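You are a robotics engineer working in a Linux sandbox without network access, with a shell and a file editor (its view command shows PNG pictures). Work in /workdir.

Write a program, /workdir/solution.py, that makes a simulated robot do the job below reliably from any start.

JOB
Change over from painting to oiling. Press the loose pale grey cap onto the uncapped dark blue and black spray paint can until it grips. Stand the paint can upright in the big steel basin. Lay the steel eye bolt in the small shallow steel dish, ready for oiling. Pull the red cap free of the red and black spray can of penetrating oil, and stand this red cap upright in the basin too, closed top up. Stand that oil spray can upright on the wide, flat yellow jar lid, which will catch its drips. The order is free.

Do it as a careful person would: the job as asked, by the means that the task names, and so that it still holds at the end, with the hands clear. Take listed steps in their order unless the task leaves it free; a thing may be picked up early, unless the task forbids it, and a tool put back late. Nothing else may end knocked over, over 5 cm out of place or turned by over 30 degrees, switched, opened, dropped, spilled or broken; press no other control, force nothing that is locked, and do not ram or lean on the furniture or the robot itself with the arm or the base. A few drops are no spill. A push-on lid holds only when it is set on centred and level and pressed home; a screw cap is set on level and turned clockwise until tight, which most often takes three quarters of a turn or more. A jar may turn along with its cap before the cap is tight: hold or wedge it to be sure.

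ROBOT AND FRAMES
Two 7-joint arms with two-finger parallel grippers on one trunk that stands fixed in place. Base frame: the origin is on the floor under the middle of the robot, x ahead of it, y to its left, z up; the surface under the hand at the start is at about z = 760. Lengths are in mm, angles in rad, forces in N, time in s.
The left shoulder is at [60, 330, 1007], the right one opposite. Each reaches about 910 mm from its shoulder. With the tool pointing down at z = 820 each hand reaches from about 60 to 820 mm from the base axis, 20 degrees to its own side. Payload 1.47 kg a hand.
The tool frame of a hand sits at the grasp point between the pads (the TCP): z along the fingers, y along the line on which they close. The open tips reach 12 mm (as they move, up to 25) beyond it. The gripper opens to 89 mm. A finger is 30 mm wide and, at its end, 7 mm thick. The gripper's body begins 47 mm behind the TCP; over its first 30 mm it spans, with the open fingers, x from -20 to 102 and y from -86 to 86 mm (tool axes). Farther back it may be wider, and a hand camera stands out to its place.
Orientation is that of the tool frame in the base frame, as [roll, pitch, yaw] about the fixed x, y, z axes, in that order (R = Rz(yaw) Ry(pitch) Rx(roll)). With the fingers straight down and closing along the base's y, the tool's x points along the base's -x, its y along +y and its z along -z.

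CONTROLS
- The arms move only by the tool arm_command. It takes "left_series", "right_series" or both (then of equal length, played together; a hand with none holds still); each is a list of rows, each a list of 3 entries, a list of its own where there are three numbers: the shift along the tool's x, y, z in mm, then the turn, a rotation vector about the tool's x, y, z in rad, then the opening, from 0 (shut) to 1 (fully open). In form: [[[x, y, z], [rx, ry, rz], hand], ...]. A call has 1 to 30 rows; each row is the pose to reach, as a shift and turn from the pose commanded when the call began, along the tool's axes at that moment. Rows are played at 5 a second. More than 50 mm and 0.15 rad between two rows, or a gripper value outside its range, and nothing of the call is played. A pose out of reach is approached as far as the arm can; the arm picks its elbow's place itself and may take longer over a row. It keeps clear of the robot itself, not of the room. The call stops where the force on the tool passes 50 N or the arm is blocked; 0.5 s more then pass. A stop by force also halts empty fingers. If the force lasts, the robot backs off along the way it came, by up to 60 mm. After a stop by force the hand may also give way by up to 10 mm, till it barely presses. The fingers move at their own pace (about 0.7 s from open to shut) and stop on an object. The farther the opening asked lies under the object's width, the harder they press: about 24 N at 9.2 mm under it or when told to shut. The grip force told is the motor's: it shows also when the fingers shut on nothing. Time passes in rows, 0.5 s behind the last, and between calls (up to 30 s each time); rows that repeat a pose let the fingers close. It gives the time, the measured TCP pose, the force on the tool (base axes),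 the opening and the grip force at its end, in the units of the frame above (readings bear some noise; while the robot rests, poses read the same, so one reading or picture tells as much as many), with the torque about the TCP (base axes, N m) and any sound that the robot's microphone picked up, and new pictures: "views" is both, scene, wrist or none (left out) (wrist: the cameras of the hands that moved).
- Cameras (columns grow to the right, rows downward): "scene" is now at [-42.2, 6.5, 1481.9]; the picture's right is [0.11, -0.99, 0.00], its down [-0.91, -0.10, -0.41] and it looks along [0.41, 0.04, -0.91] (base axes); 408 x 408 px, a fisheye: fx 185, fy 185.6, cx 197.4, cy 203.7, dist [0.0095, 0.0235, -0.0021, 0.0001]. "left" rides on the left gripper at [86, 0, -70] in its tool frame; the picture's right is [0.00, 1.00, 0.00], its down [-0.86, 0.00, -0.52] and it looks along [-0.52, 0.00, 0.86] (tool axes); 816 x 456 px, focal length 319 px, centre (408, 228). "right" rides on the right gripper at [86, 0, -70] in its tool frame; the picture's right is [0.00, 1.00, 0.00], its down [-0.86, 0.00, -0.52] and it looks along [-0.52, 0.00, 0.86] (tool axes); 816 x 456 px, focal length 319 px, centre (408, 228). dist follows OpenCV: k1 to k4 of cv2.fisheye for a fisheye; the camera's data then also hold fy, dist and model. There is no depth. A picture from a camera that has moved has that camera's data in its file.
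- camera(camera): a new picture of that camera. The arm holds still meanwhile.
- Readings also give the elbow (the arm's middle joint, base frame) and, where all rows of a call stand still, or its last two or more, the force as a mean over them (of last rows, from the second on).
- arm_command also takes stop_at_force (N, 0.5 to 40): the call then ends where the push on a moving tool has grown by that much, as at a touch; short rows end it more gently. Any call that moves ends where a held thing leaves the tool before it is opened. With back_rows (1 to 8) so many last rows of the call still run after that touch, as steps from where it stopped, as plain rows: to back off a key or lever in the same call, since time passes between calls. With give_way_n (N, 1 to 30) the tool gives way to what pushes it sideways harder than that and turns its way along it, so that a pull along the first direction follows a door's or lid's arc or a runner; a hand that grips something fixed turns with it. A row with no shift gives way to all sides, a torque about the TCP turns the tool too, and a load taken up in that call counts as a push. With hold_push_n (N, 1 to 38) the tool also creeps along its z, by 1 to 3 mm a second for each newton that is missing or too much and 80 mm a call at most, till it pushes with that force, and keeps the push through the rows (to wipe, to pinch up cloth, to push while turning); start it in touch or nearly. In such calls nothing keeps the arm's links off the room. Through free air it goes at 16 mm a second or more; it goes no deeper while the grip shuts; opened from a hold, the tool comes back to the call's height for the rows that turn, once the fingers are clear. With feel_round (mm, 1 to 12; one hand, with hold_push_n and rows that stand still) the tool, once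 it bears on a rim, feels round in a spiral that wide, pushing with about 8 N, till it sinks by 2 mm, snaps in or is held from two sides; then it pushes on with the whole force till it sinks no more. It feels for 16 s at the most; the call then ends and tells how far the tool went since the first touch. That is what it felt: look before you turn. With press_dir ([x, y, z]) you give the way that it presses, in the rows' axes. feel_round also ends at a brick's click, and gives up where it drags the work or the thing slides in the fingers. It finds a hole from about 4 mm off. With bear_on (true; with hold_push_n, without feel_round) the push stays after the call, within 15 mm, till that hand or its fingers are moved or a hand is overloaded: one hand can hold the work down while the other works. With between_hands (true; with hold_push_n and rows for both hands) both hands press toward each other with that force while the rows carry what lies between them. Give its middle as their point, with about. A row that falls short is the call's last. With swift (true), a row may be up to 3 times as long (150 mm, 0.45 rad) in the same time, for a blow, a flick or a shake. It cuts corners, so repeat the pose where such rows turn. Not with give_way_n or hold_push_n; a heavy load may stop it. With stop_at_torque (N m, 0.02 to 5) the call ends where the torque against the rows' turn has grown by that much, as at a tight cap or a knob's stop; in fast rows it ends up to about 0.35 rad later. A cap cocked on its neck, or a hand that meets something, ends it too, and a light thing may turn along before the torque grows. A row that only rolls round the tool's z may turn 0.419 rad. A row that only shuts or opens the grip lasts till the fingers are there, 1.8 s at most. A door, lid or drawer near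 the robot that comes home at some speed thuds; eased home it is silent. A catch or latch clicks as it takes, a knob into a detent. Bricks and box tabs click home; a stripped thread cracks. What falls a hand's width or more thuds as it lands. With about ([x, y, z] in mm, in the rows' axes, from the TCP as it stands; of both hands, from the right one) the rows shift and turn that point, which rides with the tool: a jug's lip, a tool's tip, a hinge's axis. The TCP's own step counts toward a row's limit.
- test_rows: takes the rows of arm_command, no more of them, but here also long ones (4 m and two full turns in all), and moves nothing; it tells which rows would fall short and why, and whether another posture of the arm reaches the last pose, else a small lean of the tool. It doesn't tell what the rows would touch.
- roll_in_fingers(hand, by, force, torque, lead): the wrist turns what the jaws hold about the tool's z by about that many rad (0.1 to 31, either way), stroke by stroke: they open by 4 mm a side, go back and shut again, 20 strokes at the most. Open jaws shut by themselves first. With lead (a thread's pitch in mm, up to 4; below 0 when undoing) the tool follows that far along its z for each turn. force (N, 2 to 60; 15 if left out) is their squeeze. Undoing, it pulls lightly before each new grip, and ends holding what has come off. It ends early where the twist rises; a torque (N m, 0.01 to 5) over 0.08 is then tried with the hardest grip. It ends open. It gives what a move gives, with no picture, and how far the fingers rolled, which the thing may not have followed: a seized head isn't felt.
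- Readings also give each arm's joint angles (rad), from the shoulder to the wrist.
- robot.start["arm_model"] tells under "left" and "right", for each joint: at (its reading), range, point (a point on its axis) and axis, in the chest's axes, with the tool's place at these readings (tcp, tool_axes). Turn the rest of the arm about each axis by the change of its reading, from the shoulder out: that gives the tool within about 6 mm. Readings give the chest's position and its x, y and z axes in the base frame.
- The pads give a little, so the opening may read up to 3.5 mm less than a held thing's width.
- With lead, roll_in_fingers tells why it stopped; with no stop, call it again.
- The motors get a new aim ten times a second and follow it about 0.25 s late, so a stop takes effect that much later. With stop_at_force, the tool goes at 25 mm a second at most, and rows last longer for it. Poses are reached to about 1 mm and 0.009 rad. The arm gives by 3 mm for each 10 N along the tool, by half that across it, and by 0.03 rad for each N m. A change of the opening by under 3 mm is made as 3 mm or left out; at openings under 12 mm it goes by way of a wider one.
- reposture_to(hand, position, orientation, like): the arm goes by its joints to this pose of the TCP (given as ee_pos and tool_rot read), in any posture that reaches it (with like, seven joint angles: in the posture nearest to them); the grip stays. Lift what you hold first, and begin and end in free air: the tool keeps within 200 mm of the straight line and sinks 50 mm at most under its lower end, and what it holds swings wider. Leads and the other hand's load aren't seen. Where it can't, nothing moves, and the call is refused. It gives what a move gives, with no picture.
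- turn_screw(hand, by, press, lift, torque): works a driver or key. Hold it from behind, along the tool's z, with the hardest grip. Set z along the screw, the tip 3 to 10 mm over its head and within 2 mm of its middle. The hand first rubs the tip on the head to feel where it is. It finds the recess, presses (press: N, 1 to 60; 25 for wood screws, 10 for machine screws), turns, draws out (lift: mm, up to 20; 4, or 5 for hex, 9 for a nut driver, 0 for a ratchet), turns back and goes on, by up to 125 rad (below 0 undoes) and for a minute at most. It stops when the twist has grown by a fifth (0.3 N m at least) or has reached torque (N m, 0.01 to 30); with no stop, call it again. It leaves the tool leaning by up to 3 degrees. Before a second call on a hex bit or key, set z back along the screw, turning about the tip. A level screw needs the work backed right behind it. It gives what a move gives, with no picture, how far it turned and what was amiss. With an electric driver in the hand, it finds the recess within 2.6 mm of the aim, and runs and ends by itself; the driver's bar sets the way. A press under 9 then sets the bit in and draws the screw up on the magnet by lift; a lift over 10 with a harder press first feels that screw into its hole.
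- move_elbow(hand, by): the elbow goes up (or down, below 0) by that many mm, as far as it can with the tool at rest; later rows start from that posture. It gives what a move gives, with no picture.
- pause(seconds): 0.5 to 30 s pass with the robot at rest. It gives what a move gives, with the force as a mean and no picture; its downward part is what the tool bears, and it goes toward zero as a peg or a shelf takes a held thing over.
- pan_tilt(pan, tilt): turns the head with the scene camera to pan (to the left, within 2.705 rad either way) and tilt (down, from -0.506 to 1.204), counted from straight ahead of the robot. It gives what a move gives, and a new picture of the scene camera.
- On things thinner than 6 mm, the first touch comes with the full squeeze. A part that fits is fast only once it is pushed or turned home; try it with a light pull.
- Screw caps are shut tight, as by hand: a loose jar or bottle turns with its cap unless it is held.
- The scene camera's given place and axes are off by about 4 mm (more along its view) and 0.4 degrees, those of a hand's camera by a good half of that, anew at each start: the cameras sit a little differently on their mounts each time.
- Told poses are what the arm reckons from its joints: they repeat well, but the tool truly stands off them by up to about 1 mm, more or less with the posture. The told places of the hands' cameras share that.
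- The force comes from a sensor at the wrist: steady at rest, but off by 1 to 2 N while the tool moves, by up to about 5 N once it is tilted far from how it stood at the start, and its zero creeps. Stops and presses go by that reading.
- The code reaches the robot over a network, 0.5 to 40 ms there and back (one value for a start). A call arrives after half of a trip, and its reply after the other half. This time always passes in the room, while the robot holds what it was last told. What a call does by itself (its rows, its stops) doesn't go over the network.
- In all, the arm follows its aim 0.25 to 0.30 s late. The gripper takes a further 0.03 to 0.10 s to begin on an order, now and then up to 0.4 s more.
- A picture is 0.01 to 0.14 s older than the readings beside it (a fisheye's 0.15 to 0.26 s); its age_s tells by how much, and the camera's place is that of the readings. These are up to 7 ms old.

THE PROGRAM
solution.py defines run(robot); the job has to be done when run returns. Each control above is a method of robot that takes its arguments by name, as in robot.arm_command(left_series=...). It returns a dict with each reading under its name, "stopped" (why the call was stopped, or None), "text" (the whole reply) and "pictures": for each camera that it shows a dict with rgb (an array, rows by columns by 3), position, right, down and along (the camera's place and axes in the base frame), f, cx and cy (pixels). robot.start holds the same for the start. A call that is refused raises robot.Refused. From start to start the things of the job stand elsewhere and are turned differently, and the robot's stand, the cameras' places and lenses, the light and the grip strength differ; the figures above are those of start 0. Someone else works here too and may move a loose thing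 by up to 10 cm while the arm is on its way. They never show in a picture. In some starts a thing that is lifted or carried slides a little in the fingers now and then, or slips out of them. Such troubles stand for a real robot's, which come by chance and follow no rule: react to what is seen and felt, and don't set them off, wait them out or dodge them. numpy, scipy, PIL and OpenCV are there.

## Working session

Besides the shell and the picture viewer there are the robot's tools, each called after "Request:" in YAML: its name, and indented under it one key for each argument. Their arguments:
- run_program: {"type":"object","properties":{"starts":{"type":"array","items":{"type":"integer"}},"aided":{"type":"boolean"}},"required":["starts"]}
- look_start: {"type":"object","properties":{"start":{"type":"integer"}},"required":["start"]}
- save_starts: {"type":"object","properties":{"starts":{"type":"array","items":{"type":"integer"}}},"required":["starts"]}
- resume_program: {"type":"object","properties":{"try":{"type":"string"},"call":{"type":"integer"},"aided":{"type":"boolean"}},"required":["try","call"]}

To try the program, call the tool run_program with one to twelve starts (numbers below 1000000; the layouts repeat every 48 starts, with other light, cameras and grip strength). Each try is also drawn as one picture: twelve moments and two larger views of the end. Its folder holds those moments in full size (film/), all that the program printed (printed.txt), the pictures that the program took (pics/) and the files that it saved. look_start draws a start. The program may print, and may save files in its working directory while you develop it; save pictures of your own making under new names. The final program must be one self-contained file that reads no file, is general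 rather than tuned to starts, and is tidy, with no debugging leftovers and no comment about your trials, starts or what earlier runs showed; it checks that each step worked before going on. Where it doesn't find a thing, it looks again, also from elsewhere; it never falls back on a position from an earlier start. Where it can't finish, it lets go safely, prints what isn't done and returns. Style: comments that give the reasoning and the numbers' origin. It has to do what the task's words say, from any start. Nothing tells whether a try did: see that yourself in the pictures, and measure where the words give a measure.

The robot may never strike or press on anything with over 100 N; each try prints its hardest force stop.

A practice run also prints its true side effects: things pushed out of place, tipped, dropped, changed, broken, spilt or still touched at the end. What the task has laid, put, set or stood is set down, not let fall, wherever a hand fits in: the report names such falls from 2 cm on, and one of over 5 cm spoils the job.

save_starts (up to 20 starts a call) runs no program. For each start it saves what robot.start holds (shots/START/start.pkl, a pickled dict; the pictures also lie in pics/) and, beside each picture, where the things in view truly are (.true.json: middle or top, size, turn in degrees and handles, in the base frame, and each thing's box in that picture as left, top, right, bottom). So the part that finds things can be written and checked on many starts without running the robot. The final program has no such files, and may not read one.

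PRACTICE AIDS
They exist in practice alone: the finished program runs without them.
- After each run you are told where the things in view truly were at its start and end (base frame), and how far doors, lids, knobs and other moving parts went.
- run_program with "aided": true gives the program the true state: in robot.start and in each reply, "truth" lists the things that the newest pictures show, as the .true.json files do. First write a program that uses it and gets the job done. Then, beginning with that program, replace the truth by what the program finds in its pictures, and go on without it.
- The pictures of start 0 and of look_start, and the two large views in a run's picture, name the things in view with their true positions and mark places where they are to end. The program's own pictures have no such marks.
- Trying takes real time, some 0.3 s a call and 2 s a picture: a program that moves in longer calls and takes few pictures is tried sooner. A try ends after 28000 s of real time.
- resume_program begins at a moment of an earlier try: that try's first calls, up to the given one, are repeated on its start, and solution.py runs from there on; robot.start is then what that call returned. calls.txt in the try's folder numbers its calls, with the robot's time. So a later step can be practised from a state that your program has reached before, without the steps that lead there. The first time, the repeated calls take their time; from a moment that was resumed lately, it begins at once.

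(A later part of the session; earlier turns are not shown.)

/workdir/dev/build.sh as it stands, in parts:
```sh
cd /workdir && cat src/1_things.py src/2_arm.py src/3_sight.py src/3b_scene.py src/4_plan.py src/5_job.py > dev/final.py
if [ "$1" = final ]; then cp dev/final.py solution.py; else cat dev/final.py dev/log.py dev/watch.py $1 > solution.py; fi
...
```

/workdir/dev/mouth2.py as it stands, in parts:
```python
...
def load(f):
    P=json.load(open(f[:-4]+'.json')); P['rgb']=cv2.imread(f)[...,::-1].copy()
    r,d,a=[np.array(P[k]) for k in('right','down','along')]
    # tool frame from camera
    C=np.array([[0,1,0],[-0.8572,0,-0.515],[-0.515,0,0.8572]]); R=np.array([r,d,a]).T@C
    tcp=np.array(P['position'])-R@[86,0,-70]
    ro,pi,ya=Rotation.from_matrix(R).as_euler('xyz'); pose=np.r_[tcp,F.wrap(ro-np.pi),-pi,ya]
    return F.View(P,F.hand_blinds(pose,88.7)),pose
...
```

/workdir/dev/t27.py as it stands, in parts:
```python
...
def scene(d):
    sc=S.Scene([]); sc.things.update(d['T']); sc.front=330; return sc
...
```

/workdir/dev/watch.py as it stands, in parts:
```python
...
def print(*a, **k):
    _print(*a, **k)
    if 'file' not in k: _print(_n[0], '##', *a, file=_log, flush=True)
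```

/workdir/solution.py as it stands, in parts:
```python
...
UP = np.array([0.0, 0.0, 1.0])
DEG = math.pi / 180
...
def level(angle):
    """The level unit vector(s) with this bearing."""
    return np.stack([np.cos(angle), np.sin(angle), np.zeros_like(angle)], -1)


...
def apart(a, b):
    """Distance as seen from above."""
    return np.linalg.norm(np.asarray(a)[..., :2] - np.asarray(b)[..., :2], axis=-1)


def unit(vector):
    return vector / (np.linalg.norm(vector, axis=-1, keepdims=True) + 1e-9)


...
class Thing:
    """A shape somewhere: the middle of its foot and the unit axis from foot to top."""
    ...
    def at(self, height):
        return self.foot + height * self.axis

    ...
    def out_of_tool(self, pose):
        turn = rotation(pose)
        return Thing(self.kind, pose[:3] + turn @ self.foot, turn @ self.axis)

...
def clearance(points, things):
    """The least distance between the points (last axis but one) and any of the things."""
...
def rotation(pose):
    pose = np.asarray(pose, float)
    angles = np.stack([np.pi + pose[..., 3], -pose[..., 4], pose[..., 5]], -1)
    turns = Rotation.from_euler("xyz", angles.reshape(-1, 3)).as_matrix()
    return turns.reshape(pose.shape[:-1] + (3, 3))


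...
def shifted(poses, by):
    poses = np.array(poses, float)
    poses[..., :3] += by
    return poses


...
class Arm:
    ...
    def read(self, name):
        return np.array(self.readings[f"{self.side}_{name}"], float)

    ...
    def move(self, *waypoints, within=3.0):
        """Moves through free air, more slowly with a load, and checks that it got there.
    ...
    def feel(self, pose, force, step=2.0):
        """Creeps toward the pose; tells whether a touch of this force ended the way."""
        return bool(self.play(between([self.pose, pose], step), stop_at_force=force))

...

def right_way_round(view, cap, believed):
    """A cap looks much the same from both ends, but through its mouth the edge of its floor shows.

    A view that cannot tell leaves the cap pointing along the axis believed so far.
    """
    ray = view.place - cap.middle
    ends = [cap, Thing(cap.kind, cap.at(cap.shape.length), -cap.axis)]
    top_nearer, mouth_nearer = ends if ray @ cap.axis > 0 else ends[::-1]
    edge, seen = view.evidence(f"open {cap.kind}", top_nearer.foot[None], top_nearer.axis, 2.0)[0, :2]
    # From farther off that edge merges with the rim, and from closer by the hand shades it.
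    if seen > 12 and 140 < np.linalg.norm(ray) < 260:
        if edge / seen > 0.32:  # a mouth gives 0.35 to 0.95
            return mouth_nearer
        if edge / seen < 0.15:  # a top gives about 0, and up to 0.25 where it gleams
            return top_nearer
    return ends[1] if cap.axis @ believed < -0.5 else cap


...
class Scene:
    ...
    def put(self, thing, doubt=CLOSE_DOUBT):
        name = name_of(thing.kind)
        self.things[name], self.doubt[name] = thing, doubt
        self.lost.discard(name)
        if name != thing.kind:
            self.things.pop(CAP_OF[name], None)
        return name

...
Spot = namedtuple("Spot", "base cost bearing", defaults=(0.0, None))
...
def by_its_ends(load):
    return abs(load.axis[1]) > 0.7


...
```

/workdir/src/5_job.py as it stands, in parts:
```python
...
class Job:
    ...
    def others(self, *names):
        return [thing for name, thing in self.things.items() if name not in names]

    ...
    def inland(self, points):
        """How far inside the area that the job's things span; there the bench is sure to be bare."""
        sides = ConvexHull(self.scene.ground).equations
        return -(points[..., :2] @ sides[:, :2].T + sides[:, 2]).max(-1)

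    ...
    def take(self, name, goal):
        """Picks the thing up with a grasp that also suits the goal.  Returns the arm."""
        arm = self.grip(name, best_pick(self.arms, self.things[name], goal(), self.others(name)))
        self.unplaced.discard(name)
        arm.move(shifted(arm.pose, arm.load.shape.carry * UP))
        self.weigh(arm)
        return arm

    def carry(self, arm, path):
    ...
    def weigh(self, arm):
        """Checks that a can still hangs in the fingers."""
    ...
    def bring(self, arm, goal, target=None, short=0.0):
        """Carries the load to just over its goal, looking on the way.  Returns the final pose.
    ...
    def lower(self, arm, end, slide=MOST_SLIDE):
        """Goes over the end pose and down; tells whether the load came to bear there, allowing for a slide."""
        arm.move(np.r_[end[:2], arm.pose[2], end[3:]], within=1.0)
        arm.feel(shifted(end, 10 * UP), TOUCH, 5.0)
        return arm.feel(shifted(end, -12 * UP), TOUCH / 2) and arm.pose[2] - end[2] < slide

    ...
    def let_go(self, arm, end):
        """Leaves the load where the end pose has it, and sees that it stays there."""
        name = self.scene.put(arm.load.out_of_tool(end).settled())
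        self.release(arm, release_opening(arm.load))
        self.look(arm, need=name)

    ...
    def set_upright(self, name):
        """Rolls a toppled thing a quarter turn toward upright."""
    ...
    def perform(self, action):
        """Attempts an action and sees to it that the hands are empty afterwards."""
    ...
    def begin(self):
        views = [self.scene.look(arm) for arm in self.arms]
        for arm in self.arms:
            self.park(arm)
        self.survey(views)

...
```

```bash
cd /workdir; cat dev/scenD.py; wc -l runs/055_start7/log.txt; cut -c1-170 runs/055_start7/log.txt | head -120; cat runs/055_start7/printed.txt | cut -c1-150 | head -30
```

```text
def run(robot):
    if 'arm_model' not in robot.start:
        S = _pickle.load(open('/workdir/shots/7/start.pkl', 'rb'))
        for k in S:
            if k not in robot.start and k != 'pictures': robot.start[k] = S[k]
    j = Job(robot)
    j.scene.fallen['grey cap'] = j.right.pose[:3].copy(); j.unplaced.add('grey cap')
    for a in j.arms: a.set_opening(FULL_OPENING)
    print(j.work())
209 runs/055_start7/log.txt
1 t462.0 l arm_co 1 set_opening<run<<module><_run_code [ 569.4  -18.9 1019.2] [  0.  20. -40.] F [0.  0.2 0.4] gap 88.7 0.1 -  
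2 t463.6 r arm_co 1 set_opening<run<<module><_run_code [ 419.7 -520.3 1140.2] [ 0. 30.  0.] F [0.9 0.  0. ] gap 88.7 0.0 -  
3 t463.6 l camera 0 look<_wlook<begin<attempt<work [ 569.5  -18.9 1019.2] [  0.  20. -40.] F [0.2 0.1 0.3] gap 88.7 0.0 -  
3 V001 cpu0.3  | ERR  
4 t463.6 r camera 0 look<_wlook<begin<attempt<work [ 419.7 -520.3 1140.2] [ 0. 30.  0.] F [0.9 0.  0. ] gap 88.7 0.0 -  
4 V002 cpu0.1  | ERR  
5 t465.4 l arm_co 4 move<park<begin<attempt [ 569.   -18.7 1139.8] [ -0.  30. -40.] F [-0.1  0.1  0.3] gap 88.7 0.1 -  
6 t467.0 l repost 0 reposture<park<begin<attempt<work [ 418.5  520.4 1139.8] [-0. 30.  0.] F [0.1 0.4 0.7] gap 88.7 0.1 -  
7 t467.8 r arm_co 1 move<park<begin<attempt [ 419.5 -519.6 1140.2] [ 0. 30.  0.] F [ 0.6  0.1 -0.1] gap 88.7 0.1 -  
8 t468.6 r repost 0 reposture<park<begin<attempt<work [ 419.5 -519.7 1140.2] [ 0. 30.  0.] F [0.6 0.1 0. ] gap 88.7 0.1 -  
9 t470.7 l arm_co 8 move<travel<survey<begin [ 500.1  218.9 1139.8] [ 0. 35.  0.] F [0.3 0.  0.9] gap 88.7 0.1 -  
10 t470.7 l camera 0 look<_wlook<survey<begin<attempt [ 500.1  218.9 1139.8] [ 0. 35.  0.] F [0.3 0.  0.9] gap 88.7 0.1 -  
10 V003 cpu0.1  | ERR  
11 t471.6 l arm_co 1 move<park<travel<survey [ 500.   220.2 1140.1] [-0. 30.  0.] F [-0.2  0.5  0.6] gap 88.7 0.1 -  
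12 t473.9 l repost 0 reposture<park<travel<survey<begin [ 421.   519.4 1140.5] [ 0. 30.  0.] F [0.1 0.1 0.6] gap 88.7 0.0 -  
13 t476.1 r arm_co 8 move<travel<survey<begin [ 500.3 -220.4 1140.4] [-0. 35.  0.] F [ 0.5 -0.3  0. ] gap 88.7 0.1 -  
14 t476.1 r camera 0 look<_wlook<survey<begin<attempt [ 500.3 -220.4 1140.4] [-0. 35.  0.] F [ 0.5 -0.3  0. ] gap 88.7 0.1 -  
14 V004 cpu0.2  | ERR  
14   FIND basin 750 4 ('basin', array([ 620., -330.,  760.]), array([0., 0., 1.])) 0.78 cpu1.1
14   FIND dish 750 4 ('dish', array([521., 348., 760.]), array([0., 0., 1.])) 0.48 cpu0.8
14   FIND yellow lid 750 4 ('yellow lid', array([728., 256., 760.]), array([0., 0., 1.])) 0.54 cpu0.5
14   FIND oil can 750 4 ('oil can', array([727.5, 258. , 776. ]), array([0., 0., 1.])) 0.54 cpu3.0
14   FIND paint can 750 4 ('paint can', array([672.5, -29.5, 760. ]), array([0., 0., 1.])) 0.50 cpu3.0
14   FIND red cap 750 4 ('red cap', array([ 666. , -323.5,  765. ]), array([0., 0., 1.])) 0.66 cpu0.6
14   FIND grey cap 300.0 4 ('grey cap', array([ 150.4, -518.3,  793. ]), array([0.2, 1. , 0. ])) 0.32 cpu1.9
14   FIND grey cap 750 4 ('grey cap', array([482.5, 359. , 774. ]), array([0., 0., 1.])) 0.28 cpu0.6
14   FIND eye bolt 750 4 ('eye bolt', array([519.5,  90. , 764. ]), array([-0.2,  1. ,  0. ])) 0.63 cpu1.2
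15 t489.8 r arm_co 1 move<park<travel<survey [ 499.7 -219.4 1139.7] [-0. 30. -0.] F [1.  0.1 0.2] gap 88.7 0.2 -  
16 t492.1 r repost 0 reposture<park<travel<survey<begin [ 421.2 -519.8 1141. ] [-0. 30.  0.] F [0.7 0.3 0. ] gap 88.7 0.0 -  
17 t495.8 l arm_co 12 move<travel<survey<begin [ 381.5   60.5 1090.4] [-0. 20.  0.] F [0.2 0.5 0.8] gap 88.7 0.1 -  
18 t495.8 l camera 0 look<_wlook<survey<begin<attempt [ 381.5   60.5 1090.4] [-0. 20.  0.] F [0.2 0.5 0.8] gap 88.7 0.1 -  
18 V005 cpu0.2 basin=0.73/0.3 dish=0.51/1.0 eye b=0.59/1.0 | ERR dish:4 eye bolt:1 
19 t497.8 l arm_co 2 move<park<travel<survey [ 380.4   59.5 1139.1] [-0. 30. -0.] F [0.  0.1 0.5] gap 88.7 0.0 -  
20 t500.4 l repost 0 reposture<park<travel<survey<begin [ 419.9  519.3 1140.5] [ 0. 30. -0.] F [-0.1  0.2  0.8] gap 88.7 0.2 -  
21 t504.3 r arm_co 12 move<travel<survey<begin [ 380.3  -59.4 1090.3] [ 0. 20.  0.] F [0.6 0.2 0. ] gap 88.7 0.0 -  
22 t504.3 r camera 0 look<_wlook<survey<begin<attempt [ 380.3  -59.4 1090.3] [ 0. 20.  0.] F [0.6 0.2 0. ] gap 88.7 0.0 -  
22 V006 cpu0.2 basin=0.76/0.4 dish=0.49/0.8 eye b=0.54/1.0 | ERR basin:0 dish:4 eye bolt:1 
22   FIND grey cap 300.0 6 ('grey cap', array([ 503.6, -221.9,  793. ]), array([ 1. , -0.3,  0. ])) 0.32 cpu2.7
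22   FIND grey cap 750 6 ('grey cap', array([ 526. , -231.5,  760. ]), array([0., 0., 1.])) 0.24 cpu0.8
23 t509.2 r arm_co 2 move<park<travel<survey [ 379.8  -60.  1140.5] [-0. 30.  0.] F [ 0.8  0.2 -0.5] gap 88.7 0.0 -  
24 t511.1 r repost 0 reposture<park<travel<survey<begin [ 420.  -520.5 1140.2] [ 0. 30.  0.] F [0.8 0.2 0.1] gap 88.7 0.1 -  
25 t515.1 l arm_co 13 move<travel<survey<begin [ 650.    80.6 1090.7] [-0. 30.  0.] F [-0.1  0.2  0.6] gap 88.7 0.1 -  
26 t515.1 l camera 0 look<_wlook<survey<begin<attempt [ 650.    80.6 1090.7] [-0. 30.  0.] F [-0.1  0.2  0.6] gap 88.7 0.1 -  
26 V007 cpu0.3 basin=0.78/0.7 dish=0.51/0.4 yello=0.62/0.8 oil c=0.54/1.0 paint=0.53/1.0 red c=0.62/0.7 eye b=0.64/1.0 | ERR basin:0 dish:4 yellow lid:2 oil can:2 paint c
27 t517.2 l arm_co 2 move<park<travel<survey [ 650.5   80.2 1139.8] [-0. 30.  0.] F [0.2 0.1 0.3] gap 88.7 0.1 -  
28 t519.6 l repost 0 reposture<park<travel<survey<begin [ 419.6  520.5 1140. ] [ 0. 30.  0.] F [0.1 0.1 0.6] gap 88.7 0.0 -  
29 t523.6 r arm_co 13 move<travel<survey<begin [ 650.   -80.8 1090.7] [-0. 30.  0.] F [0.9 0.2 0.1] gap 88.7 0.1 -  
30 t523.6 r camera 0 look<_wlook<survey<begin<attempt [ 650.   -80.8 1090.7] [-0. 30.  0.] F [0.9 0.2 0.1] gap 88.7 0.1 -  
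30 V008 cpu0.2 basin=0.78/0.7 dish=0.42/1.0 yello=0.71/0.8 oil c=0.55/0.7 paint=0.52/1.0 red c=0.61/1.0 | ERR basin:2 dish:4 yellow lid:2 oil can:2 paint can:0 red cap:2 
30   FIND grey cap 300.0 8 ('grey cap', array([ 485.8, -241.8,  793. ]), array([ 0.9, -0.5,  0. ])) 0.33 cpu3.6
30   FIND grey cap 750 8 ('grey cap', array([ 526. , -231.5,  760. ]), array([0., 0., 1.])) 0.24 cpu1.1
31 t529.5 r arm_co 2 move<park<travel<survey [ 649.8  -81.5 1139.9] [ 0. 30.  0.] F [ 1.1 -0.2  0. ] gap 88.7 0.0 -  
32 t532.7 r repost 0 reposture<park<travel<survey<begin [ 420.2 -519.5 1140.3] [ 0. 30.  0.] F [ 0.7  0.6 -0.4] gap 88.7 0.1 -  
33 t533.9 l arm_co 3 move<travel<survey<begin [ 470.4  449.1 1089.6] [-0. 25.  0.] F [-0.1  0.1  0.4] gap 88.7 0.0 -  
34 t533.9 l camera 0 look<_wlook<survey<begin<attempt [ 470.4  449.1 1089.6] [-0. 25.  0.] F [-0.1  0.1  0.4] gap 88.7 0.0 -  
34 V009 cpu0.2 dish=0.47/1.0 yello=0.66/0.7 oil c=0.47/0.2 paint=0.44/0.2 eye b=0.63/1.0 | ERR dish:1 yellow lid:2 eye bolt:1 
35 t535.0 l arm_co 2 move<park<travel<survey [ 469.7  449.7 1140.2] [-0. 30.  0.] F [-0.1  0.3  0. ] gap 88.7 0.0 -  
36 t536.0 l repost 0 reposture<park<travel<survey<begin [ 420.4  520.  1140.8] [-0. 30.  0.] F [-0.2  0.3  0.5] gap 88.7 0.2 -  
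37 t537.4 r arm_co 3 move<travel<survey<begin [ 470.5 -450.  1089.9] [ 0. 25. -0.] F [ 0.6 -0.1  0. ] gap 88.7 0.0 -  
38 t537.4 r camera 0 look<_wlook<survey<begin<attempt [ 470.5 -450.  1089.9] [ 0. 25. -0.] F [ 0.6 -0.1  0. ] gap 88.7 0.0 -  
38 V010 cpu0.2 basin=0.75/0.8 paint=0.46/0.3 red c=0.66/1.0 | ERR basin:2 red cap:2 
38   FIND grey cap 300.0 10 ('grey cap', array([ 485.8, -241.8,  793. ]), array([ 0.9, -0.5,  0. ])) 0.32 cpu4.4
38   FIND grey cap 750 10 ('grey cap', array([ 526. , -231.5,  760. ]), array([0., 0., 1.])) 0.22 cpu1.4
38 ## Next: lay the eye bolt in the dish
39 t544.6 r arm_co 2 move<park<travel<approach [ 470.6 -449.8 1139.8] [ 0. 30. -0.] F [ 0.9  0.2 -0.4] gap 88.7 0.2 -  
40 t545.6 r repost 0 reposture<park<travel<approach<grip [ 419.8 -519.9 1139.6] [ 0. 30.  0.] F [ 0.7  0.2 -0.2] gap 88.7 0.1 -  
41 t550.0 l arm_co 15 move<travel<approach<grip [512.7 128.5 997.3] [  0.  -0. -80.] F [0.1 0.3 0.7] gap 88.7 0.1 -  
42 t550.0 l camera 0 look<_wlook<look<approach<grip [512.7 128.5 997.3] [  0.  -0. -80.] F [0.1 0.3 0.7] gap 88.7 0.1 -  
42 V011 cpu0.2 dish=0.45/1.0 yello=0.70/0.8 oil c=0.54/1.0 eye b=0.55/1.0 | ERR dish:1 yellow lid:2 oil can:2 eye bolt:1 
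43 t552.1 l arm_co 3 move<approach<grip<take [511.5 127.8 881.2] [  0.  -0. -80.] F [0.2 0.4 0.4] gap 88.7 0.0 -  
44 t552.1 l camera 0 look<_wlook<look<approach<grip [511.5 127.8 881.2] [  0.  -0. -80.] F [0.2 0.4 0.4] gap 88.7 0.0 -  
44 V012 cpu0.1 dish=0.47/0.8 yello=0.66/0.8 oil c=0.46/0.3 eye b=0.53/1.0 | ERR dish:1 yellow lid:2 eye bolt:0 
45 t553.1 l arm_co 1 move<approach<grip<take [510.9 128.3 845.7] [ -0.  -0. -80.] F [0.1 0.2 0.7] gap 88.7 0.1 -  
46 t553.1 l camera 0 look<_wlook<look<approach<grip [510.9 128.3 845.7] [ -0.  -0. -80.] F [0.1 0.2 0.7] gap 88.7 0.1 -  
46 V013 cpu0.2 dish=0.47/0.4 yello=0.62/0.6 oil c=0.44/0.2 eye b=0.62/1.0 | ERR dish:1 yellow lid:2 eye bolt:1 
47 t554.6 l arm_co 1 move<approach<grip<take [510.1 129.2 838. ] [  0.  -0. -79.] F [0.4 0.1 0.6] gap 25.7 0.0 -  
48 t557.0 l arm_co 9 feel<approach<grip<take [510.3 129.4 794.2] [ -0.  -0. -79.] F [0.1 0.3 0.7] gap 25.7 0.1 -  
49 t558.9 l arm_co 7 feel<approach<grip<take [510.7 129.1 785.4] [  0.  -0. -79.] F [0.2 0.4 0.9] gap 25.7 0.1 -  stopped in row 7 (left hand): the force on the tool chan
50 t559.7 l arm_co 1 move<approach<grip<take [510.7 129.  786.5] [  0.  -0. -79.] F [0.1 0.1 0.7] gap 25.7 0.1 -  
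51 t560.6 l arm_co 1 set_opening<grip<take<transfer [510.7 129.  786.5] [  0.  -0. -79.] F [0.1 0.1 0.7] gap 0.0 17.6 -  
52 t561.8 l arm_co 1 set_opening<release<grip<take [510.7 129.  786.5] [  0.  -0. -79.] F [-0.1  0.1  0.6] gap 26.0 0.1 -  
53 t563.0 l arm_co 3 move<release<grip<take [510.  129.5 881.1] [  0.   0. -79.] F [0.1 0.3 0.6] gap 26.0 0.0 -  
53 ##   the fingers missed the eye bolt
54 t567.5 l arm_co 20 move<travel<survey<attempt [ 499.7  220.1 1139.1] [ 0. 35. -0.] F [-0.1  0.   0.4] gap 26.0 0.0 -  
55 t567.5 l camera 0 look<_wlook<survey<attempt<work [ 499.7  220.1 1139.1] [ 0. 35.  0.] F [-0.1  0.   0.4] gap 26.0 0.0 -  
55   FIND eye bolt 130.0 1 ('eye bolt', array([491.6, 169.5, 764. ]), array([-0.3,  1. ,  0. ])) 0.61 cpu0.1
55 V014 cpu0.3 basin=0.71/0.4 dish=0.46/0.7 yello=0.64/0.8 oil c=0.55/1.0 paint=0.53/1.0 red c=0.63/0.6 eye b=0.09/0.4 | ERR basin:2 dish:1 yellow lid:2 oil can:2 paint c
56 t569.1 l arm_co 1 move<park<travel<survey [ 500.1  220.2 1139.9] [ 0. 30.  0.] F [-0.2 -0.1  0.4] gap 88.7 0.0 -  
57 t571.5 l repost 0 reposture<park<travel<survey<attempt [ 420.8  519.5 1140.2] [ 0. 30. -0.] F [ 0.  -0.1  0.4] gap 88.7 0.0 -  
58 t574.5 r arm_co 8 move<travel<survey<attempt [ 499.5 -220.2 1139.4] [-0. 35.  0.] F [1.  0.2 0. ] gap 88.7 0.1 -  
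59 t574.5 r camera 0 look<_wlook<survey<attempt<work [ 499.5 -220.2 1139.4] [-0. 35.  0.] F [1.  0.2 0. ] gap 88.7 0.1 -  
59 V015 cpu0.2 basin=0.82/1.0 dish=0.44/0.4 yello=0.70/0.8 oil c=0.54/0.3 paint=0.50/1.0 red c=0.66/1.0 eye b=0.66/1.0 | ERR basin:2 dish:1 yellow lid:2 oil can:2 paint c
59   FIND grey cap 300.0 2 ('grey cap', array([ 536.3, -237.9,  760. ]), array([0., 0., 1.])) 0.27 cpu0.9
59   FIND grey cap 750 2 ('grey cap', array([485.5, 349.5, 774. ]), array([0., 0., 1.])) 0.28 cpu0.3
60 t577.5 r arm_co 1 move<park<travel<survey [ 500.  -219.9 1139.8] [-0. 30.  0.] F [ 0.9  0.2 -0.1] gap 88.7 0.1 -  
61 t579.1 r repost 0 reposture<park<travel<survey<attempt [ 419.9 -520.8 1139.3] [ 0. 30. -0.] F [ 1.   0.4 -0.1] gap 88.7 0.0 -  
62 t582.9 l arm_co 12 move<travel<survey<attempt [ 380.2   60.5 1090. ] [-0. 20.  0.] F [ 0.2 -0.1  0.7] gap 88.7 0.1 -  
63 t582.9 l camera 0 look<_wlook<survey<attempt<work [ 380.2   60.5 1090. ] [-0. 20.  0.] F [ 0.2 -0.1  0.7] gap 88.7 0.1 -  
63 V016 cpu0.1 basin=0.74/0.3 dish=0.51/1.0 eye b=0.62/1.0 | ERR dish:1 eye bolt:1 
64 t584.1 l arm_co 2 move<park<travel<survey [ 379.7   59.9 1140.3] [-0. 30.  0.] F [ 0.  -0.1  0.5] gap 88.7 0.0 -  
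65 t586.8 l repost 0 reposture<park<travel<survey<attempt [ 420.6  518.9 1140.4] [ 0. 30. -0.] F [ 0.  -0.1  0.5] gap 88.7 0.0 -  
66 t590.1 r arm_co 12 move<travel<survey<attempt [ 380.2  -59.8 1090.1] [-0. 20.  0.] F [1.1 0.4 0.1] gap 88.7 0.0 -  
67 t590.1 r camera 0 look<_wlook<survey<attempt<work [ 380.2  -59.8 1090.1] [-0. 20.  0.] F [1.1 0.4 0.1] gap 88.7 0.0 -  
67 V017 cpu0.1 basin=0.75/0.4 dish=0.49/0.8 eye b=0.60/1.0 | ERR basin:2 dish:1 eye bolt:1 
67   FIND grey cap 300.0 4 ('grey cap', array([ 511.4, -215.3,  793. ]), array([ 0.9, -0.4,  0. ])) 0.31 cpu1.8
67   FIND grey cap 750 4 ('grey cap', array([ 526.5, -224.5,  760. ]), array([0., 0., 1.])) 0.27 cpu0.6
68 t593.6 r arm_co 2 move<park<travel<survey [ 379.5  -59.6 1140.3] [ 0. 30.  0.] F [ 0.8  0.  -0.2] gap 88.7 0.0 -  
69 t596.2 r repost 0 reposture<park<travel<survey<attempt [ 420.2 -518.8 1139.8] [ 0. 30.  0.] F [ 1.   0.1 -0.2] gap 88.7 0.1 -  
70 t599.5 l arm_co 13 move<travel<survey<attempt [ 650.4   78.9 1089.8] [-0. 30.  0.] F [0.2 0.2 0.2] gap 88.7 0.0 -  
71 t599.5 l camera 0 look<_wlook<survey<attempt<work [ 650.4   78.9 1089.8] [-0. 30.  0.] F [0.2 0.2 0.2] gap 88.7 0.0 -  
71 V018 cpu0.2 basin=0.77/0.7 dish=0.48/0.4 yello=0.64/0.8 oil c=0.56/1.0 paint=0.52/1.0 red c=0.60/0.7 eye b=0.64/1.0 | ERR basin:2 dish:1 yellow lid:2 oil can:2 paint c
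72 t600.6 l arm_co 2 move<park<travel<survey [ 650.3   79.7 1139.4] [-0. 30.  0.] F [ 0.1  0.4 -0.1] gap 88.7 0.0 -  
73 t603.9 l repost 0 reposture<park<travel<survey<attempt [ 420.3  520.2 1139.8] [-0. 30.  0.] F [0.1 0.1 0.3] gap 88.7 0.1 -  
74 t608.0 r arm_co 13 move<travel<survey<attempt [ 649.9  -80.6 1089.5] [ 0. 30.  0.] F [0.9 0.2 0. ] gap 88.7 0.1 -  
75 t608.0 r camera 0 look<_wlook<survey<attempt<work [ 649.9  -80.6 1089.5] [ 0. 30.  0.] F [0.9 0.2 0. ] gap 88.7 0.1 -  
75 V019 cpu0.2 basin=0.76/0.7 dish=0.47/0.9 yello=0.70/0.8 oil c=0.55/0.7 paint=0.52/1.0 red c=0.61/1.0 | ERR basin:2 dish:1 yellow lid:2 oil can:2 paint can:1 red cap:2 
75   FIND grey cap 300.0 6 ('grey cap', array([ 485.8, -241.1,  793. ]), array([ 0.9, -0.5,  0. ])) 0.36 cpu2.7
75 ## Next: stand the grey cap up again
76 t619.5 r arm_co 9 move<travel<approach<grip [ 507.8 -253.6  997.3] [ -0.   0. -30.] F [ 0.3  0.  -0.1] gap 88.7 0.1 -  
77 t619.5 r camera 0 look<_wlook<look<approach<grip [ 507.8 -253.6  997.3] [ -0.   0. -30.] F [ 0.3  0.  -0.1] gap 88.7 0.1 -  
Next: lay the eye bolt in the dish
  the fingers missed the eye bolt
Next: stand the grey cap up again
  the grey cap is not where it was
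Next: stand the grey cap up again
  no hand can do that with the grey cap
Next: lay the eye bolt in the dish
Next: stand the grey cap up again
  no hand can do that with the grey cap
  no hand can do that with the grey cap
Next: stand the grey cap up again
  no hand can do that with the grey cap
  no hand can do that with the grey cap
Next: stand the grey cap up again
  no hand can do that with the grey cap
  no hand can do that with the grey cap
Next: stand the grey cap up again
  no hand can do that with the grey cap
  no hand can do that with the grey cap
Next: stand the grey cap up again
  no hand can do that with the grey cap
  no hand can do that with the grey cap
Next: stand the grey cap up again
  no hand can do that with the grey cap
  no hand can do that with the grey cap
['stand the grey cap up again', 'set the grey cap on the paint can', 'press the grey cap home', 'stand the paint can in the basin']
```

```bash
cd /workdir; cut -c1-200 runs/055_start7/log.txt | sed -n 120,209p | grep -v 'move<park\|reposture<park' | head -70; ls runs/055_start7/*.png | head -50 | tr '\n' ' '
```

```text
77 t619.5 r camera 0 look<_wlook<look<approach<grip [ 507.8 -253.6  997.3] [ -0.   0. -30.] F [ 0.3  0.  -0.1] gap 88.7 0.1 -  
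77 V020 cpu0.2 basin=0.77/0.4 dish=0.45/0.5 paint=0.45/0.3 grey =0.10/0.8 eye b=0.59/1.0 | ERR basin:2 dish:1 eye bolt:1 | LOST grey cap
78 t621.1 r arm_co 3 move<approach<grip<take [ 508.2 -253.7  888.1] [ -0.   0. -30.] F [ 0.4 -0.4  0.3] gap 88.7 0.0 -  
79 t621.1 r camera 0 look<_wlook<look<approach<grip [ 508.2 -253.7  888.1] [ -0.   0. -30.] F [ 0.4 -0.4  0.3] gap 88.7 0.0 -  
79 V021 cpu0.2 basin=0.56/0.4 grey =0.11/0.6 eye b=0.50/1.0 | ERR basin:2 eye bolt:1 | LOST grey cap
79 ##   the grey cap is not where it was
82 t627.8 l arm_co 8 move<travel<survey<attempt [ 500.2  219.6 1140.1] [-0. 35.  0.] F [0.5 0.2 0.6] gap 88.7 0.1 -  
83 t627.8 l camera 0 look<_wlook<survey<attempt<work [ 500.2  219.6 1140.1] [-0. 35.  0.] F [0.5 0.2 0.6] gap 88.7 0.1 -  
83 V022 cpu0.2 basin=0.73/0.4 dish=0.46/0.9 yello=0.65/0.8 oil c=0.54/1.0 paint=0.52/1.0 red c=0.66/0.7 grey =0.17/1.0 eye b=0.66/1.0 | ERR basin:2 dish:1 yellow lid:2 oil can:2 paint can:1 red cap:2 
86 t634.1 r arm_co 8 move<travel<survey<attempt [ 500.5 -220.5 1139.9] [-0. 35.  0.] F [ 0.9  0.2 -0.1] gap 88.7 0.1 -  
87 t634.1 r camera 0 look<_wlook<survey<attempt<work [ 500.5 -220.5 1139.9] [-0. 35.  0.] F [ 0.9  0.2 -0.1] gap 88.7 0.1 -  
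87 V023 cpu0.2 basin=0.83/1.0 dish=0.39/0.4 yello=0.70/0.8 oil c=0.54/0.3 paint=0.51/1.0 red c=0.67/1.0 grey =0.09/1.0 eye b=0.63/1.0 | ERR basin:2 dish:1 yellow lid:2 oil can:2 paint can:1 red cap:2 
87   FIND grey cap 300.0 2 ('grey cap', array([ 606.4, -436.1,  798. ]), array([0., 1., 0.])) 0.29 cpu0.6
87   FIND grey cap 750 2 ('grey cap', array([482.5, 359.5, 774. ]), array([0., 0., 1.])) 0.30 cpu0.2
90 t642.8 l arm_co 12 move<travel<survey<attempt [ 380.4   60.4 1090.5] [-0. 20.  0.] F [0.3 0.1 0.5] gap 88.7 0.0 -  
91 t642.8 l camera 0 look<_wlook<survey<attempt<work [ 380.4   60.4 1090.5] [-0. 20.  0.] F [0.3 0.1 0.5] gap 88.7 0.0 -  
91 V024 cpu0.2 basin=0.73/0.3 dish=0.51/1.0 grey =0.19/1.0 eye b=0.62/1.0 | ERR dish:1 eye bolt:1 | LOST grey cap
94 t651.2 r arm_co 12 move<travel<survey<attempt [ 379.6  -60.6 1090.6] [-0. 20.  0.] F [0.6 0.2 0. ] gap 88.7 0.0 -  
95 t651.2 r camera 0 look<_wlook<survey<attempt<work [ 379.6  -60.6 1090.6] [-0. 20.  0.] F [0.6 0.2 0. ] gap 88.7 0.0 -  
95 V025 cpu0.2 basin=0.76/0.4 dish=0.50/0.8 grey =0.39/1.0 eye b=0.61/1.0 | ERR basin:2 dish:1 eye bolt:1 grey cap:2 
95 ## Next: stand the grey cap up again
95 ##   no hand can do that with the grey cap
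95 ## Next: lay the eye bolt in the dish
98 t665.8 l arm_co 14 move<travel<approach<grip [479.3 204.4 996.5] [ -0.  -0. -71.] F [ 0.3 -0.1  0.8] gap 88.7 0.0 -  
99 t665.8 l camera 0 look<_wlook<look<approach<grip [479.3 204.4 996.5] [ -0.  -0. -71.] F [ 0.3 -0.1  0.8] gap 88.7 0.0 -  
99 V026 cpu0.2 dish=0.46/0.9 yello=0.68/0.8 oil c=0.50/0.4 eye b=0.58/1.0 | ERR dish:1 yellow lid:2 oil can:2 eye bolt:1 
100 t667.1 l arm_co 3 move<approach<grip<take [478.  205.5 881.6] [ -0.  -0. -71.] F [0.5 0.1 1.1] gap 88.7 0.0 -  
101 t667.1 l camera 0 look<_wlook<look<approach<grip [478.  205.5 881.6] [ -0.  -0. -71.] F [0.5 0.1 1.1] gap 88.7 0.0 -  
101 V027 cpu0.2 dish=0.48/0.6 yello=0.60/0.5 eye b=0.57/1.0 | ERR dish:1 yellow lid:2 eye bolt:0 
102 t668.0 l arm_co 1 move<approach<grip<take [478.9 205.  845.8] [ -0.  -0. -73.] F [ 0.3 -0.1  0.7] gap 88.7 0.0 -  
103 t668.0 l camera 0 look<_wlook<look<approach<grip [478.9 205.  845.8] [ -0.  -0. -73.] F [ 0.3 -0.1  0.7] gap 88.7 0.0 -  
103 V028 cpu0.2 dish=0.41/0.4 yello=0.60/0.3 eye b=0.66/1.0 | ERR dish:1 eye bolt:2 
104 t669.5 l arm_co 1 move<approach<grip<take [476.3 206.2 837.3] [  0.  -0. -72.] F [ 0.4 -0.1  0.9] gap 25.7 0.1 -  
105 t670.3 l arm_co 1 move<approach<grip<take [477.4 205.  838.4] [  0.  -0. -72.] F [0.5 0.  0.8] gap 25.7 0.0 -  
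106 t673.4 l arm_co 9 feel<approach<grip<take [478.5 204.1 794.5] [  0.  -0. -72.] F [0.3 0.1 0.9] gap 25.7 0.0 -  
107 t675.4 l arm_co 7 feel<approach<grip<take [478.7 204.7 785.2] [  0.  -0. -72.] F [0.2 0.2 1.3] gap 25.7 0.0 -  stopped in row 7 (left hand): the force on the tool changed by as much as was asked; 
108 t676.2 l arm_co 1 move<approach<grip<take [478.4 204.8 786.2] [  0.  -0. -72.] F [0.2 0.2 0.7] gap 25.7 0.1 -  
109 t677.3 l arm_co 1 set_opening<grip<take<transfer [478.4 204.8 786.2] [  0.  -0. -72.] F [0.1 0.1 0.8] gap 7.8 22.1 -  
110 t678.1 l arm_co 1 move<take<transfer<put_in_middle [477.9 205.  800.4] [ -0.  -0. -72.] F [ 0.  -0.1  0.3] gap 7.8 22.2 eye bolt  
111 t681.3 l arm_co 13 move<carry<bring<set_down [510.8 350.6 851.5] [-0. -0. -0.] F [ 0.5 -0.1  0.6] gap 7.8 22.2 eye bolt  
112 t681.3 l camera 0 look<_wlook<bring<set_down<transfer [510.8 350.6 851.5] [-0. -0. -0.] F [ 0.5 -0.1  0.6] gap 7.8 22.2 eye bolt  
112 V029 cpu0.1 dish=0.54/0.8 | ERR dish:1 LOAD [-0.6  0.5 -0.3] tilt 90.0 
113 t682.2 l arm_co 1 move<lower<set_down<transfer [510.8 350.7 851.4] [-0. -0. -0.] F [0.3 0.  0.4] gap 7.8 22.2 eye bolt  
114 t684.5 l arm_co 9 feel<lower<set_down<transfer [510.7 351.2 810.1] [-0. -0. -0.] F [0.2 0.  0.7] gap 7.8 21.7 eye bolt  
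115 t686.3 l arm_co 11 feel<lower<set_down<transfer [511.1 351.3 802. ] [-0. -0. -0.] F [0.1 0.  1.3] gap 7.8 21.6 eye bolt  stopped in row 6 (left hand): the force on the tool changed by as much as w
116 t686.3 l camera 0 look<_wlook<set_down<transfer<put_in_middle [511.1 351.3 802. ] [-0. -0. -0.] F [0.1 0.  1.3] gap 7.8 21.6 eye bolt  
116 V030 cpu0.1 dish=0.71/0.7 | ERR dish:2 LOAD [-1.2  0.9 -0.8] tilt 90.0 
117 t687.6 l arm_co 1 set_opening<release<let_go<set_down [511.2 351.3 802. ] [-0. -0.  0.] F [ 0.3 -0.1  0.7] gap 21.7 0.1 -  
118 t688.7 l arm_co 3 move<release<let_go<set_down [510.  351.6 896.9] [-0. -0.  0.] F [ 0.4 -0.1  0.5] gap 21.7 0.1 -  
119 t688.7 l camera 0 look<_wlook<look<let_go<set_down [510.  351.6 896.9] [-0. -0.  0.] F [ 0.4 -0.1  0.5] gap 21.7 0.1 -  
119 V031 cpu0.2 dish=0.47/0.9 eye b=0.46/1.0 | ERR dish:2 eye bolt:1 
119 ## Next: stand the grey cap up again
119 ##   no hand can do that with the grey cap
119 ##   no hand can do that with the grey cap
119 ## Next: stand the grey cap up again
119 ##   no hand can do that with the grey cap
119 ##   no hand can do that with the grey cap
119 ## Next: stand the grey cap up again
119 ##   no hand can do that with the grey cap
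119 ##   no hand can do that with the grey cap
119 ## Next: stand the grey cap up again
119 ##   no hand can do that with the grey cap
119 ##   no hand can do that with the grey cap
119 ## Next: stand the grey cap up again
119 ##   no hand can do that with the grey cap
119 ##   no hand can do that with the grey cap
119 ## Next: stand the grey cap up again
119 ##   no hand can do that with the grey cap
119 ##   no hand can do that with the grey cap
120 t720.9 l arm_co 8 move<travel<survey<attempt [ 500.5  218.2 1139.2] [ 0. 35.  0.] F [ 0.1 -0.4  0.6] gap 21.7 0.0 -  
runs/055_start7/film.png runs/055_start7/v001.png runs/055_start7/v002.png runs/055_start7/v003.png runs/055_start7/v004.png runs/055_start7/v005.png runs/055_start7/v006.png runs/055_start7/v007.png runs/055_start7/v008.png runs/055_start7/v009.png runs/055_start7/v010.png runs/055_start7/v011.png runs/055_start7/v012.png runs/055_start7/v013.png runs/055_start7/v014.png runs/055_start7/v015.png runs/055_start7/v016.png runs/055_start7/v017.png runs/055_start7/v018.png runs/055_start7/v019.png runs/055_start7/v020.png runs/055_start7/v021.png runs/055_start7/v022.png runs/055_start7/v023.png runs/055_start7/v024.png runs/055_start7/v025.png runs/055_start7/v026.png runs/055_start7/v027.png runs/055_start7/v028.png runs/055_start7/v029.png runs/055_start7/v030.png runs/055_start7/v031.png runs/055_start7/v032.png runs/055_start7/v033.png 
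```

```bash
cd /workdir; python - <<'E'
from PIL import Image
ims=[Image.open(f'runs/055_start7/v{n:03d}.png').convert('RGB') for n in (4,20,21,25)]
w,h=ims[0].size
m=Image.new('RGB',(2*w,2*h))
for i,im in enumerate(ims): m.paste(im,((i%2)*w,(i//2)*h))
m.save('dev/m.png'); print(m.size)
E
```

```text
(1632, 912)
```

View /workdir/dev/m.png

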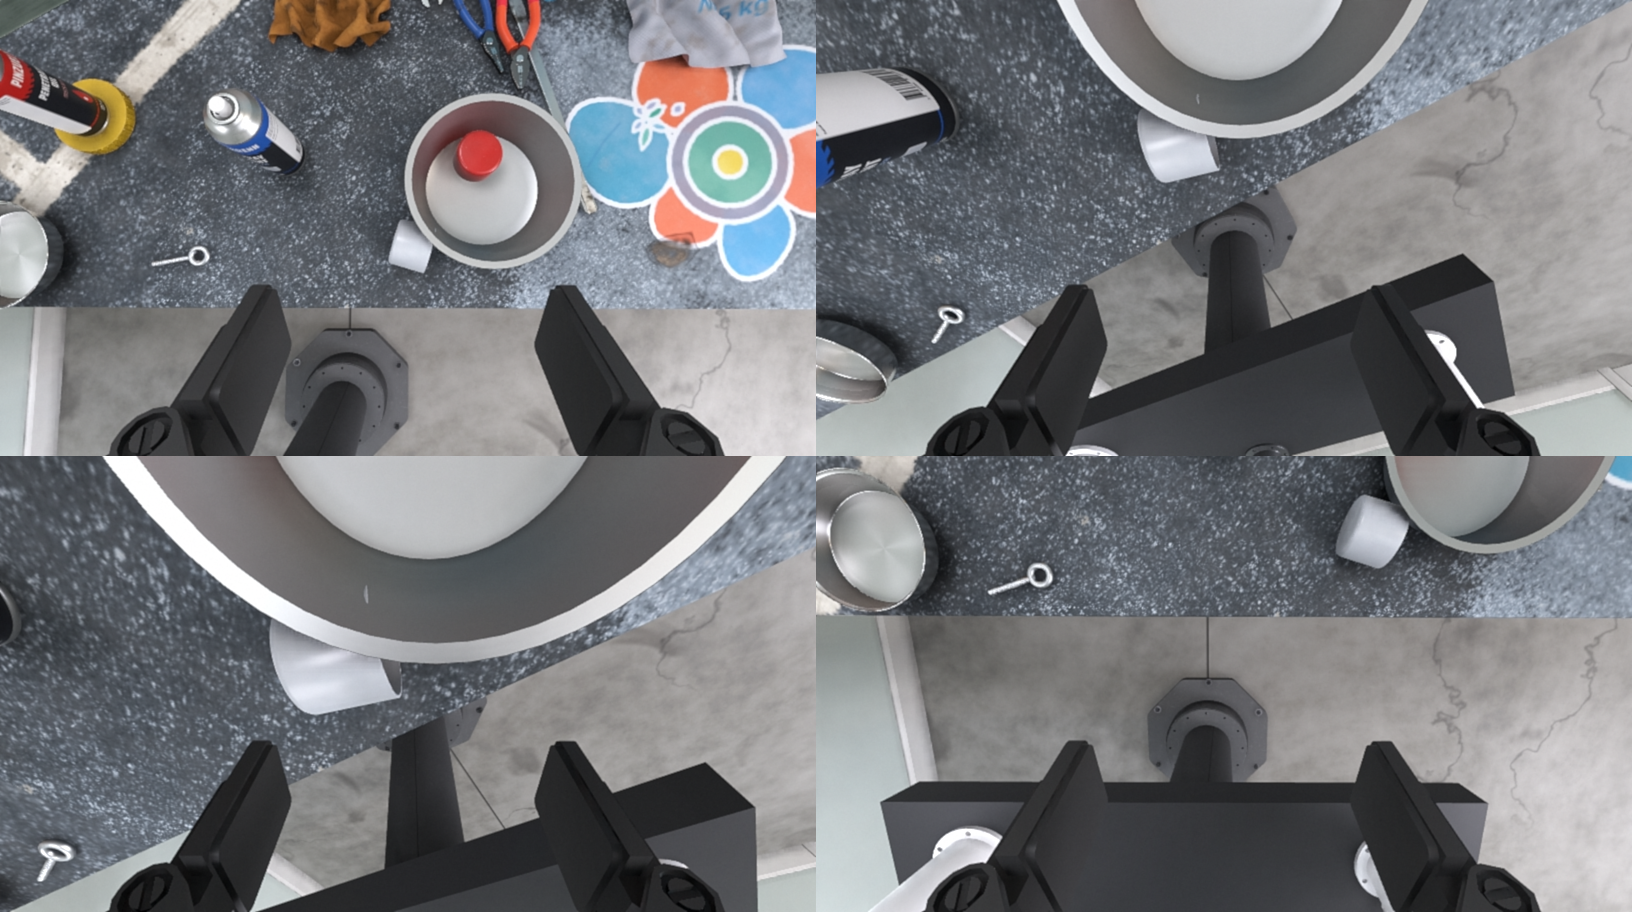

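```bash
cd /workdir; python - <<'E'
import re
s=open('src/5_job.py').read()
old="""        arm.move(shifted(arm.pose, arm.load.shape.carry * UP))
        self.weigh(arm)
        return arm
"""
new="""        # What is taken by its ends may lie under the basin's flare, so it is drawn out along the fingers.
        way = -rotation(arm.pose)[:, 2] if by_its_ends(arm.load) else UP
        arm.move(shifted(arm.pose, arm.load.shape.carry * way / way[2]))
        self.weigh(arm)
        return arm
"""
assert old in s
open('src/5_job.py','w').write(s.replace(old,new))
E
cat > dev/scenE.py <<'E'
def run(robot):
    global grasps
    j = Job(robot)
    j.begin()
    name = 'grey cap'
    cap = j.things[name]
    j.scene.fallen[name] = cap.foot.copy()
    # topple it
    up = Thing(name, cap.at(cap.shape.length), -UP)
    j.scene.put(up)
    rw = right_way_round
    globals()['right_way_round'] = lambda view, cap, believed: (Thing(cap.kind, cap.at(cap.shape.length), -cap.axis) if cap.axis @ believed < -0.5 else cap)
    print('tip', j.perform(lambda: j.set_upright(name)), j.things[name].foot, j.things[name].axis)
    globals()['right_way_round'] = rw
    all_grasps = grasps
    grasps = lambda thing: all_grasps(thing)[6:] if thing.toppled else all_grasps(thing)
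    basin = j.things['basin']
    spots = []
    for a in np.arange(0, 360, 15) * DEG:
        p = basin.foot + 162 * level(a)
        if j.inland(p) > -10 and clearance(p[None], j.others(name, 'basin')) > 70:
            spots += [Spot(p, 0, a + s * 90 * DEG) for s in (1, -1)]
    print(len(spots))
    def wedge():
        arm = j.take(name, lambda: spots)
        end = j.bring(arm, lambda: spots)
        print('lower', j.lower(arm, end), end)
        inward = unit((basin.foot - arm.load.out_of_tool(end).base) * [1, 1, 0])
        arm.move(shifted(arm.pose, 1.5 * UP))
        arm.move(shifted(arm.pose, 22 * inward))
        arm.feel(shifted(arm.pose, -4 * UP), 2)
        j.let_go(arm, shifted(end, 22 * inward))
    print('wedge', j.perform(wedge), j.things[name].foot, j.things[name].axis, apart(j.things[name].middle, basin.foot))
    grasps = all_grasps
    for _ in range(4):
        if j.things[name].toppled:
            print('up', j.perform(lambda: j.set_upright(name)), j.things[name].foot, j.things[name].axis)
E
sh dev/build.sh dev/scenE.py; python -c "import ast;ast.parse(open('solution.py').read())"
```

```text
(no output)
```

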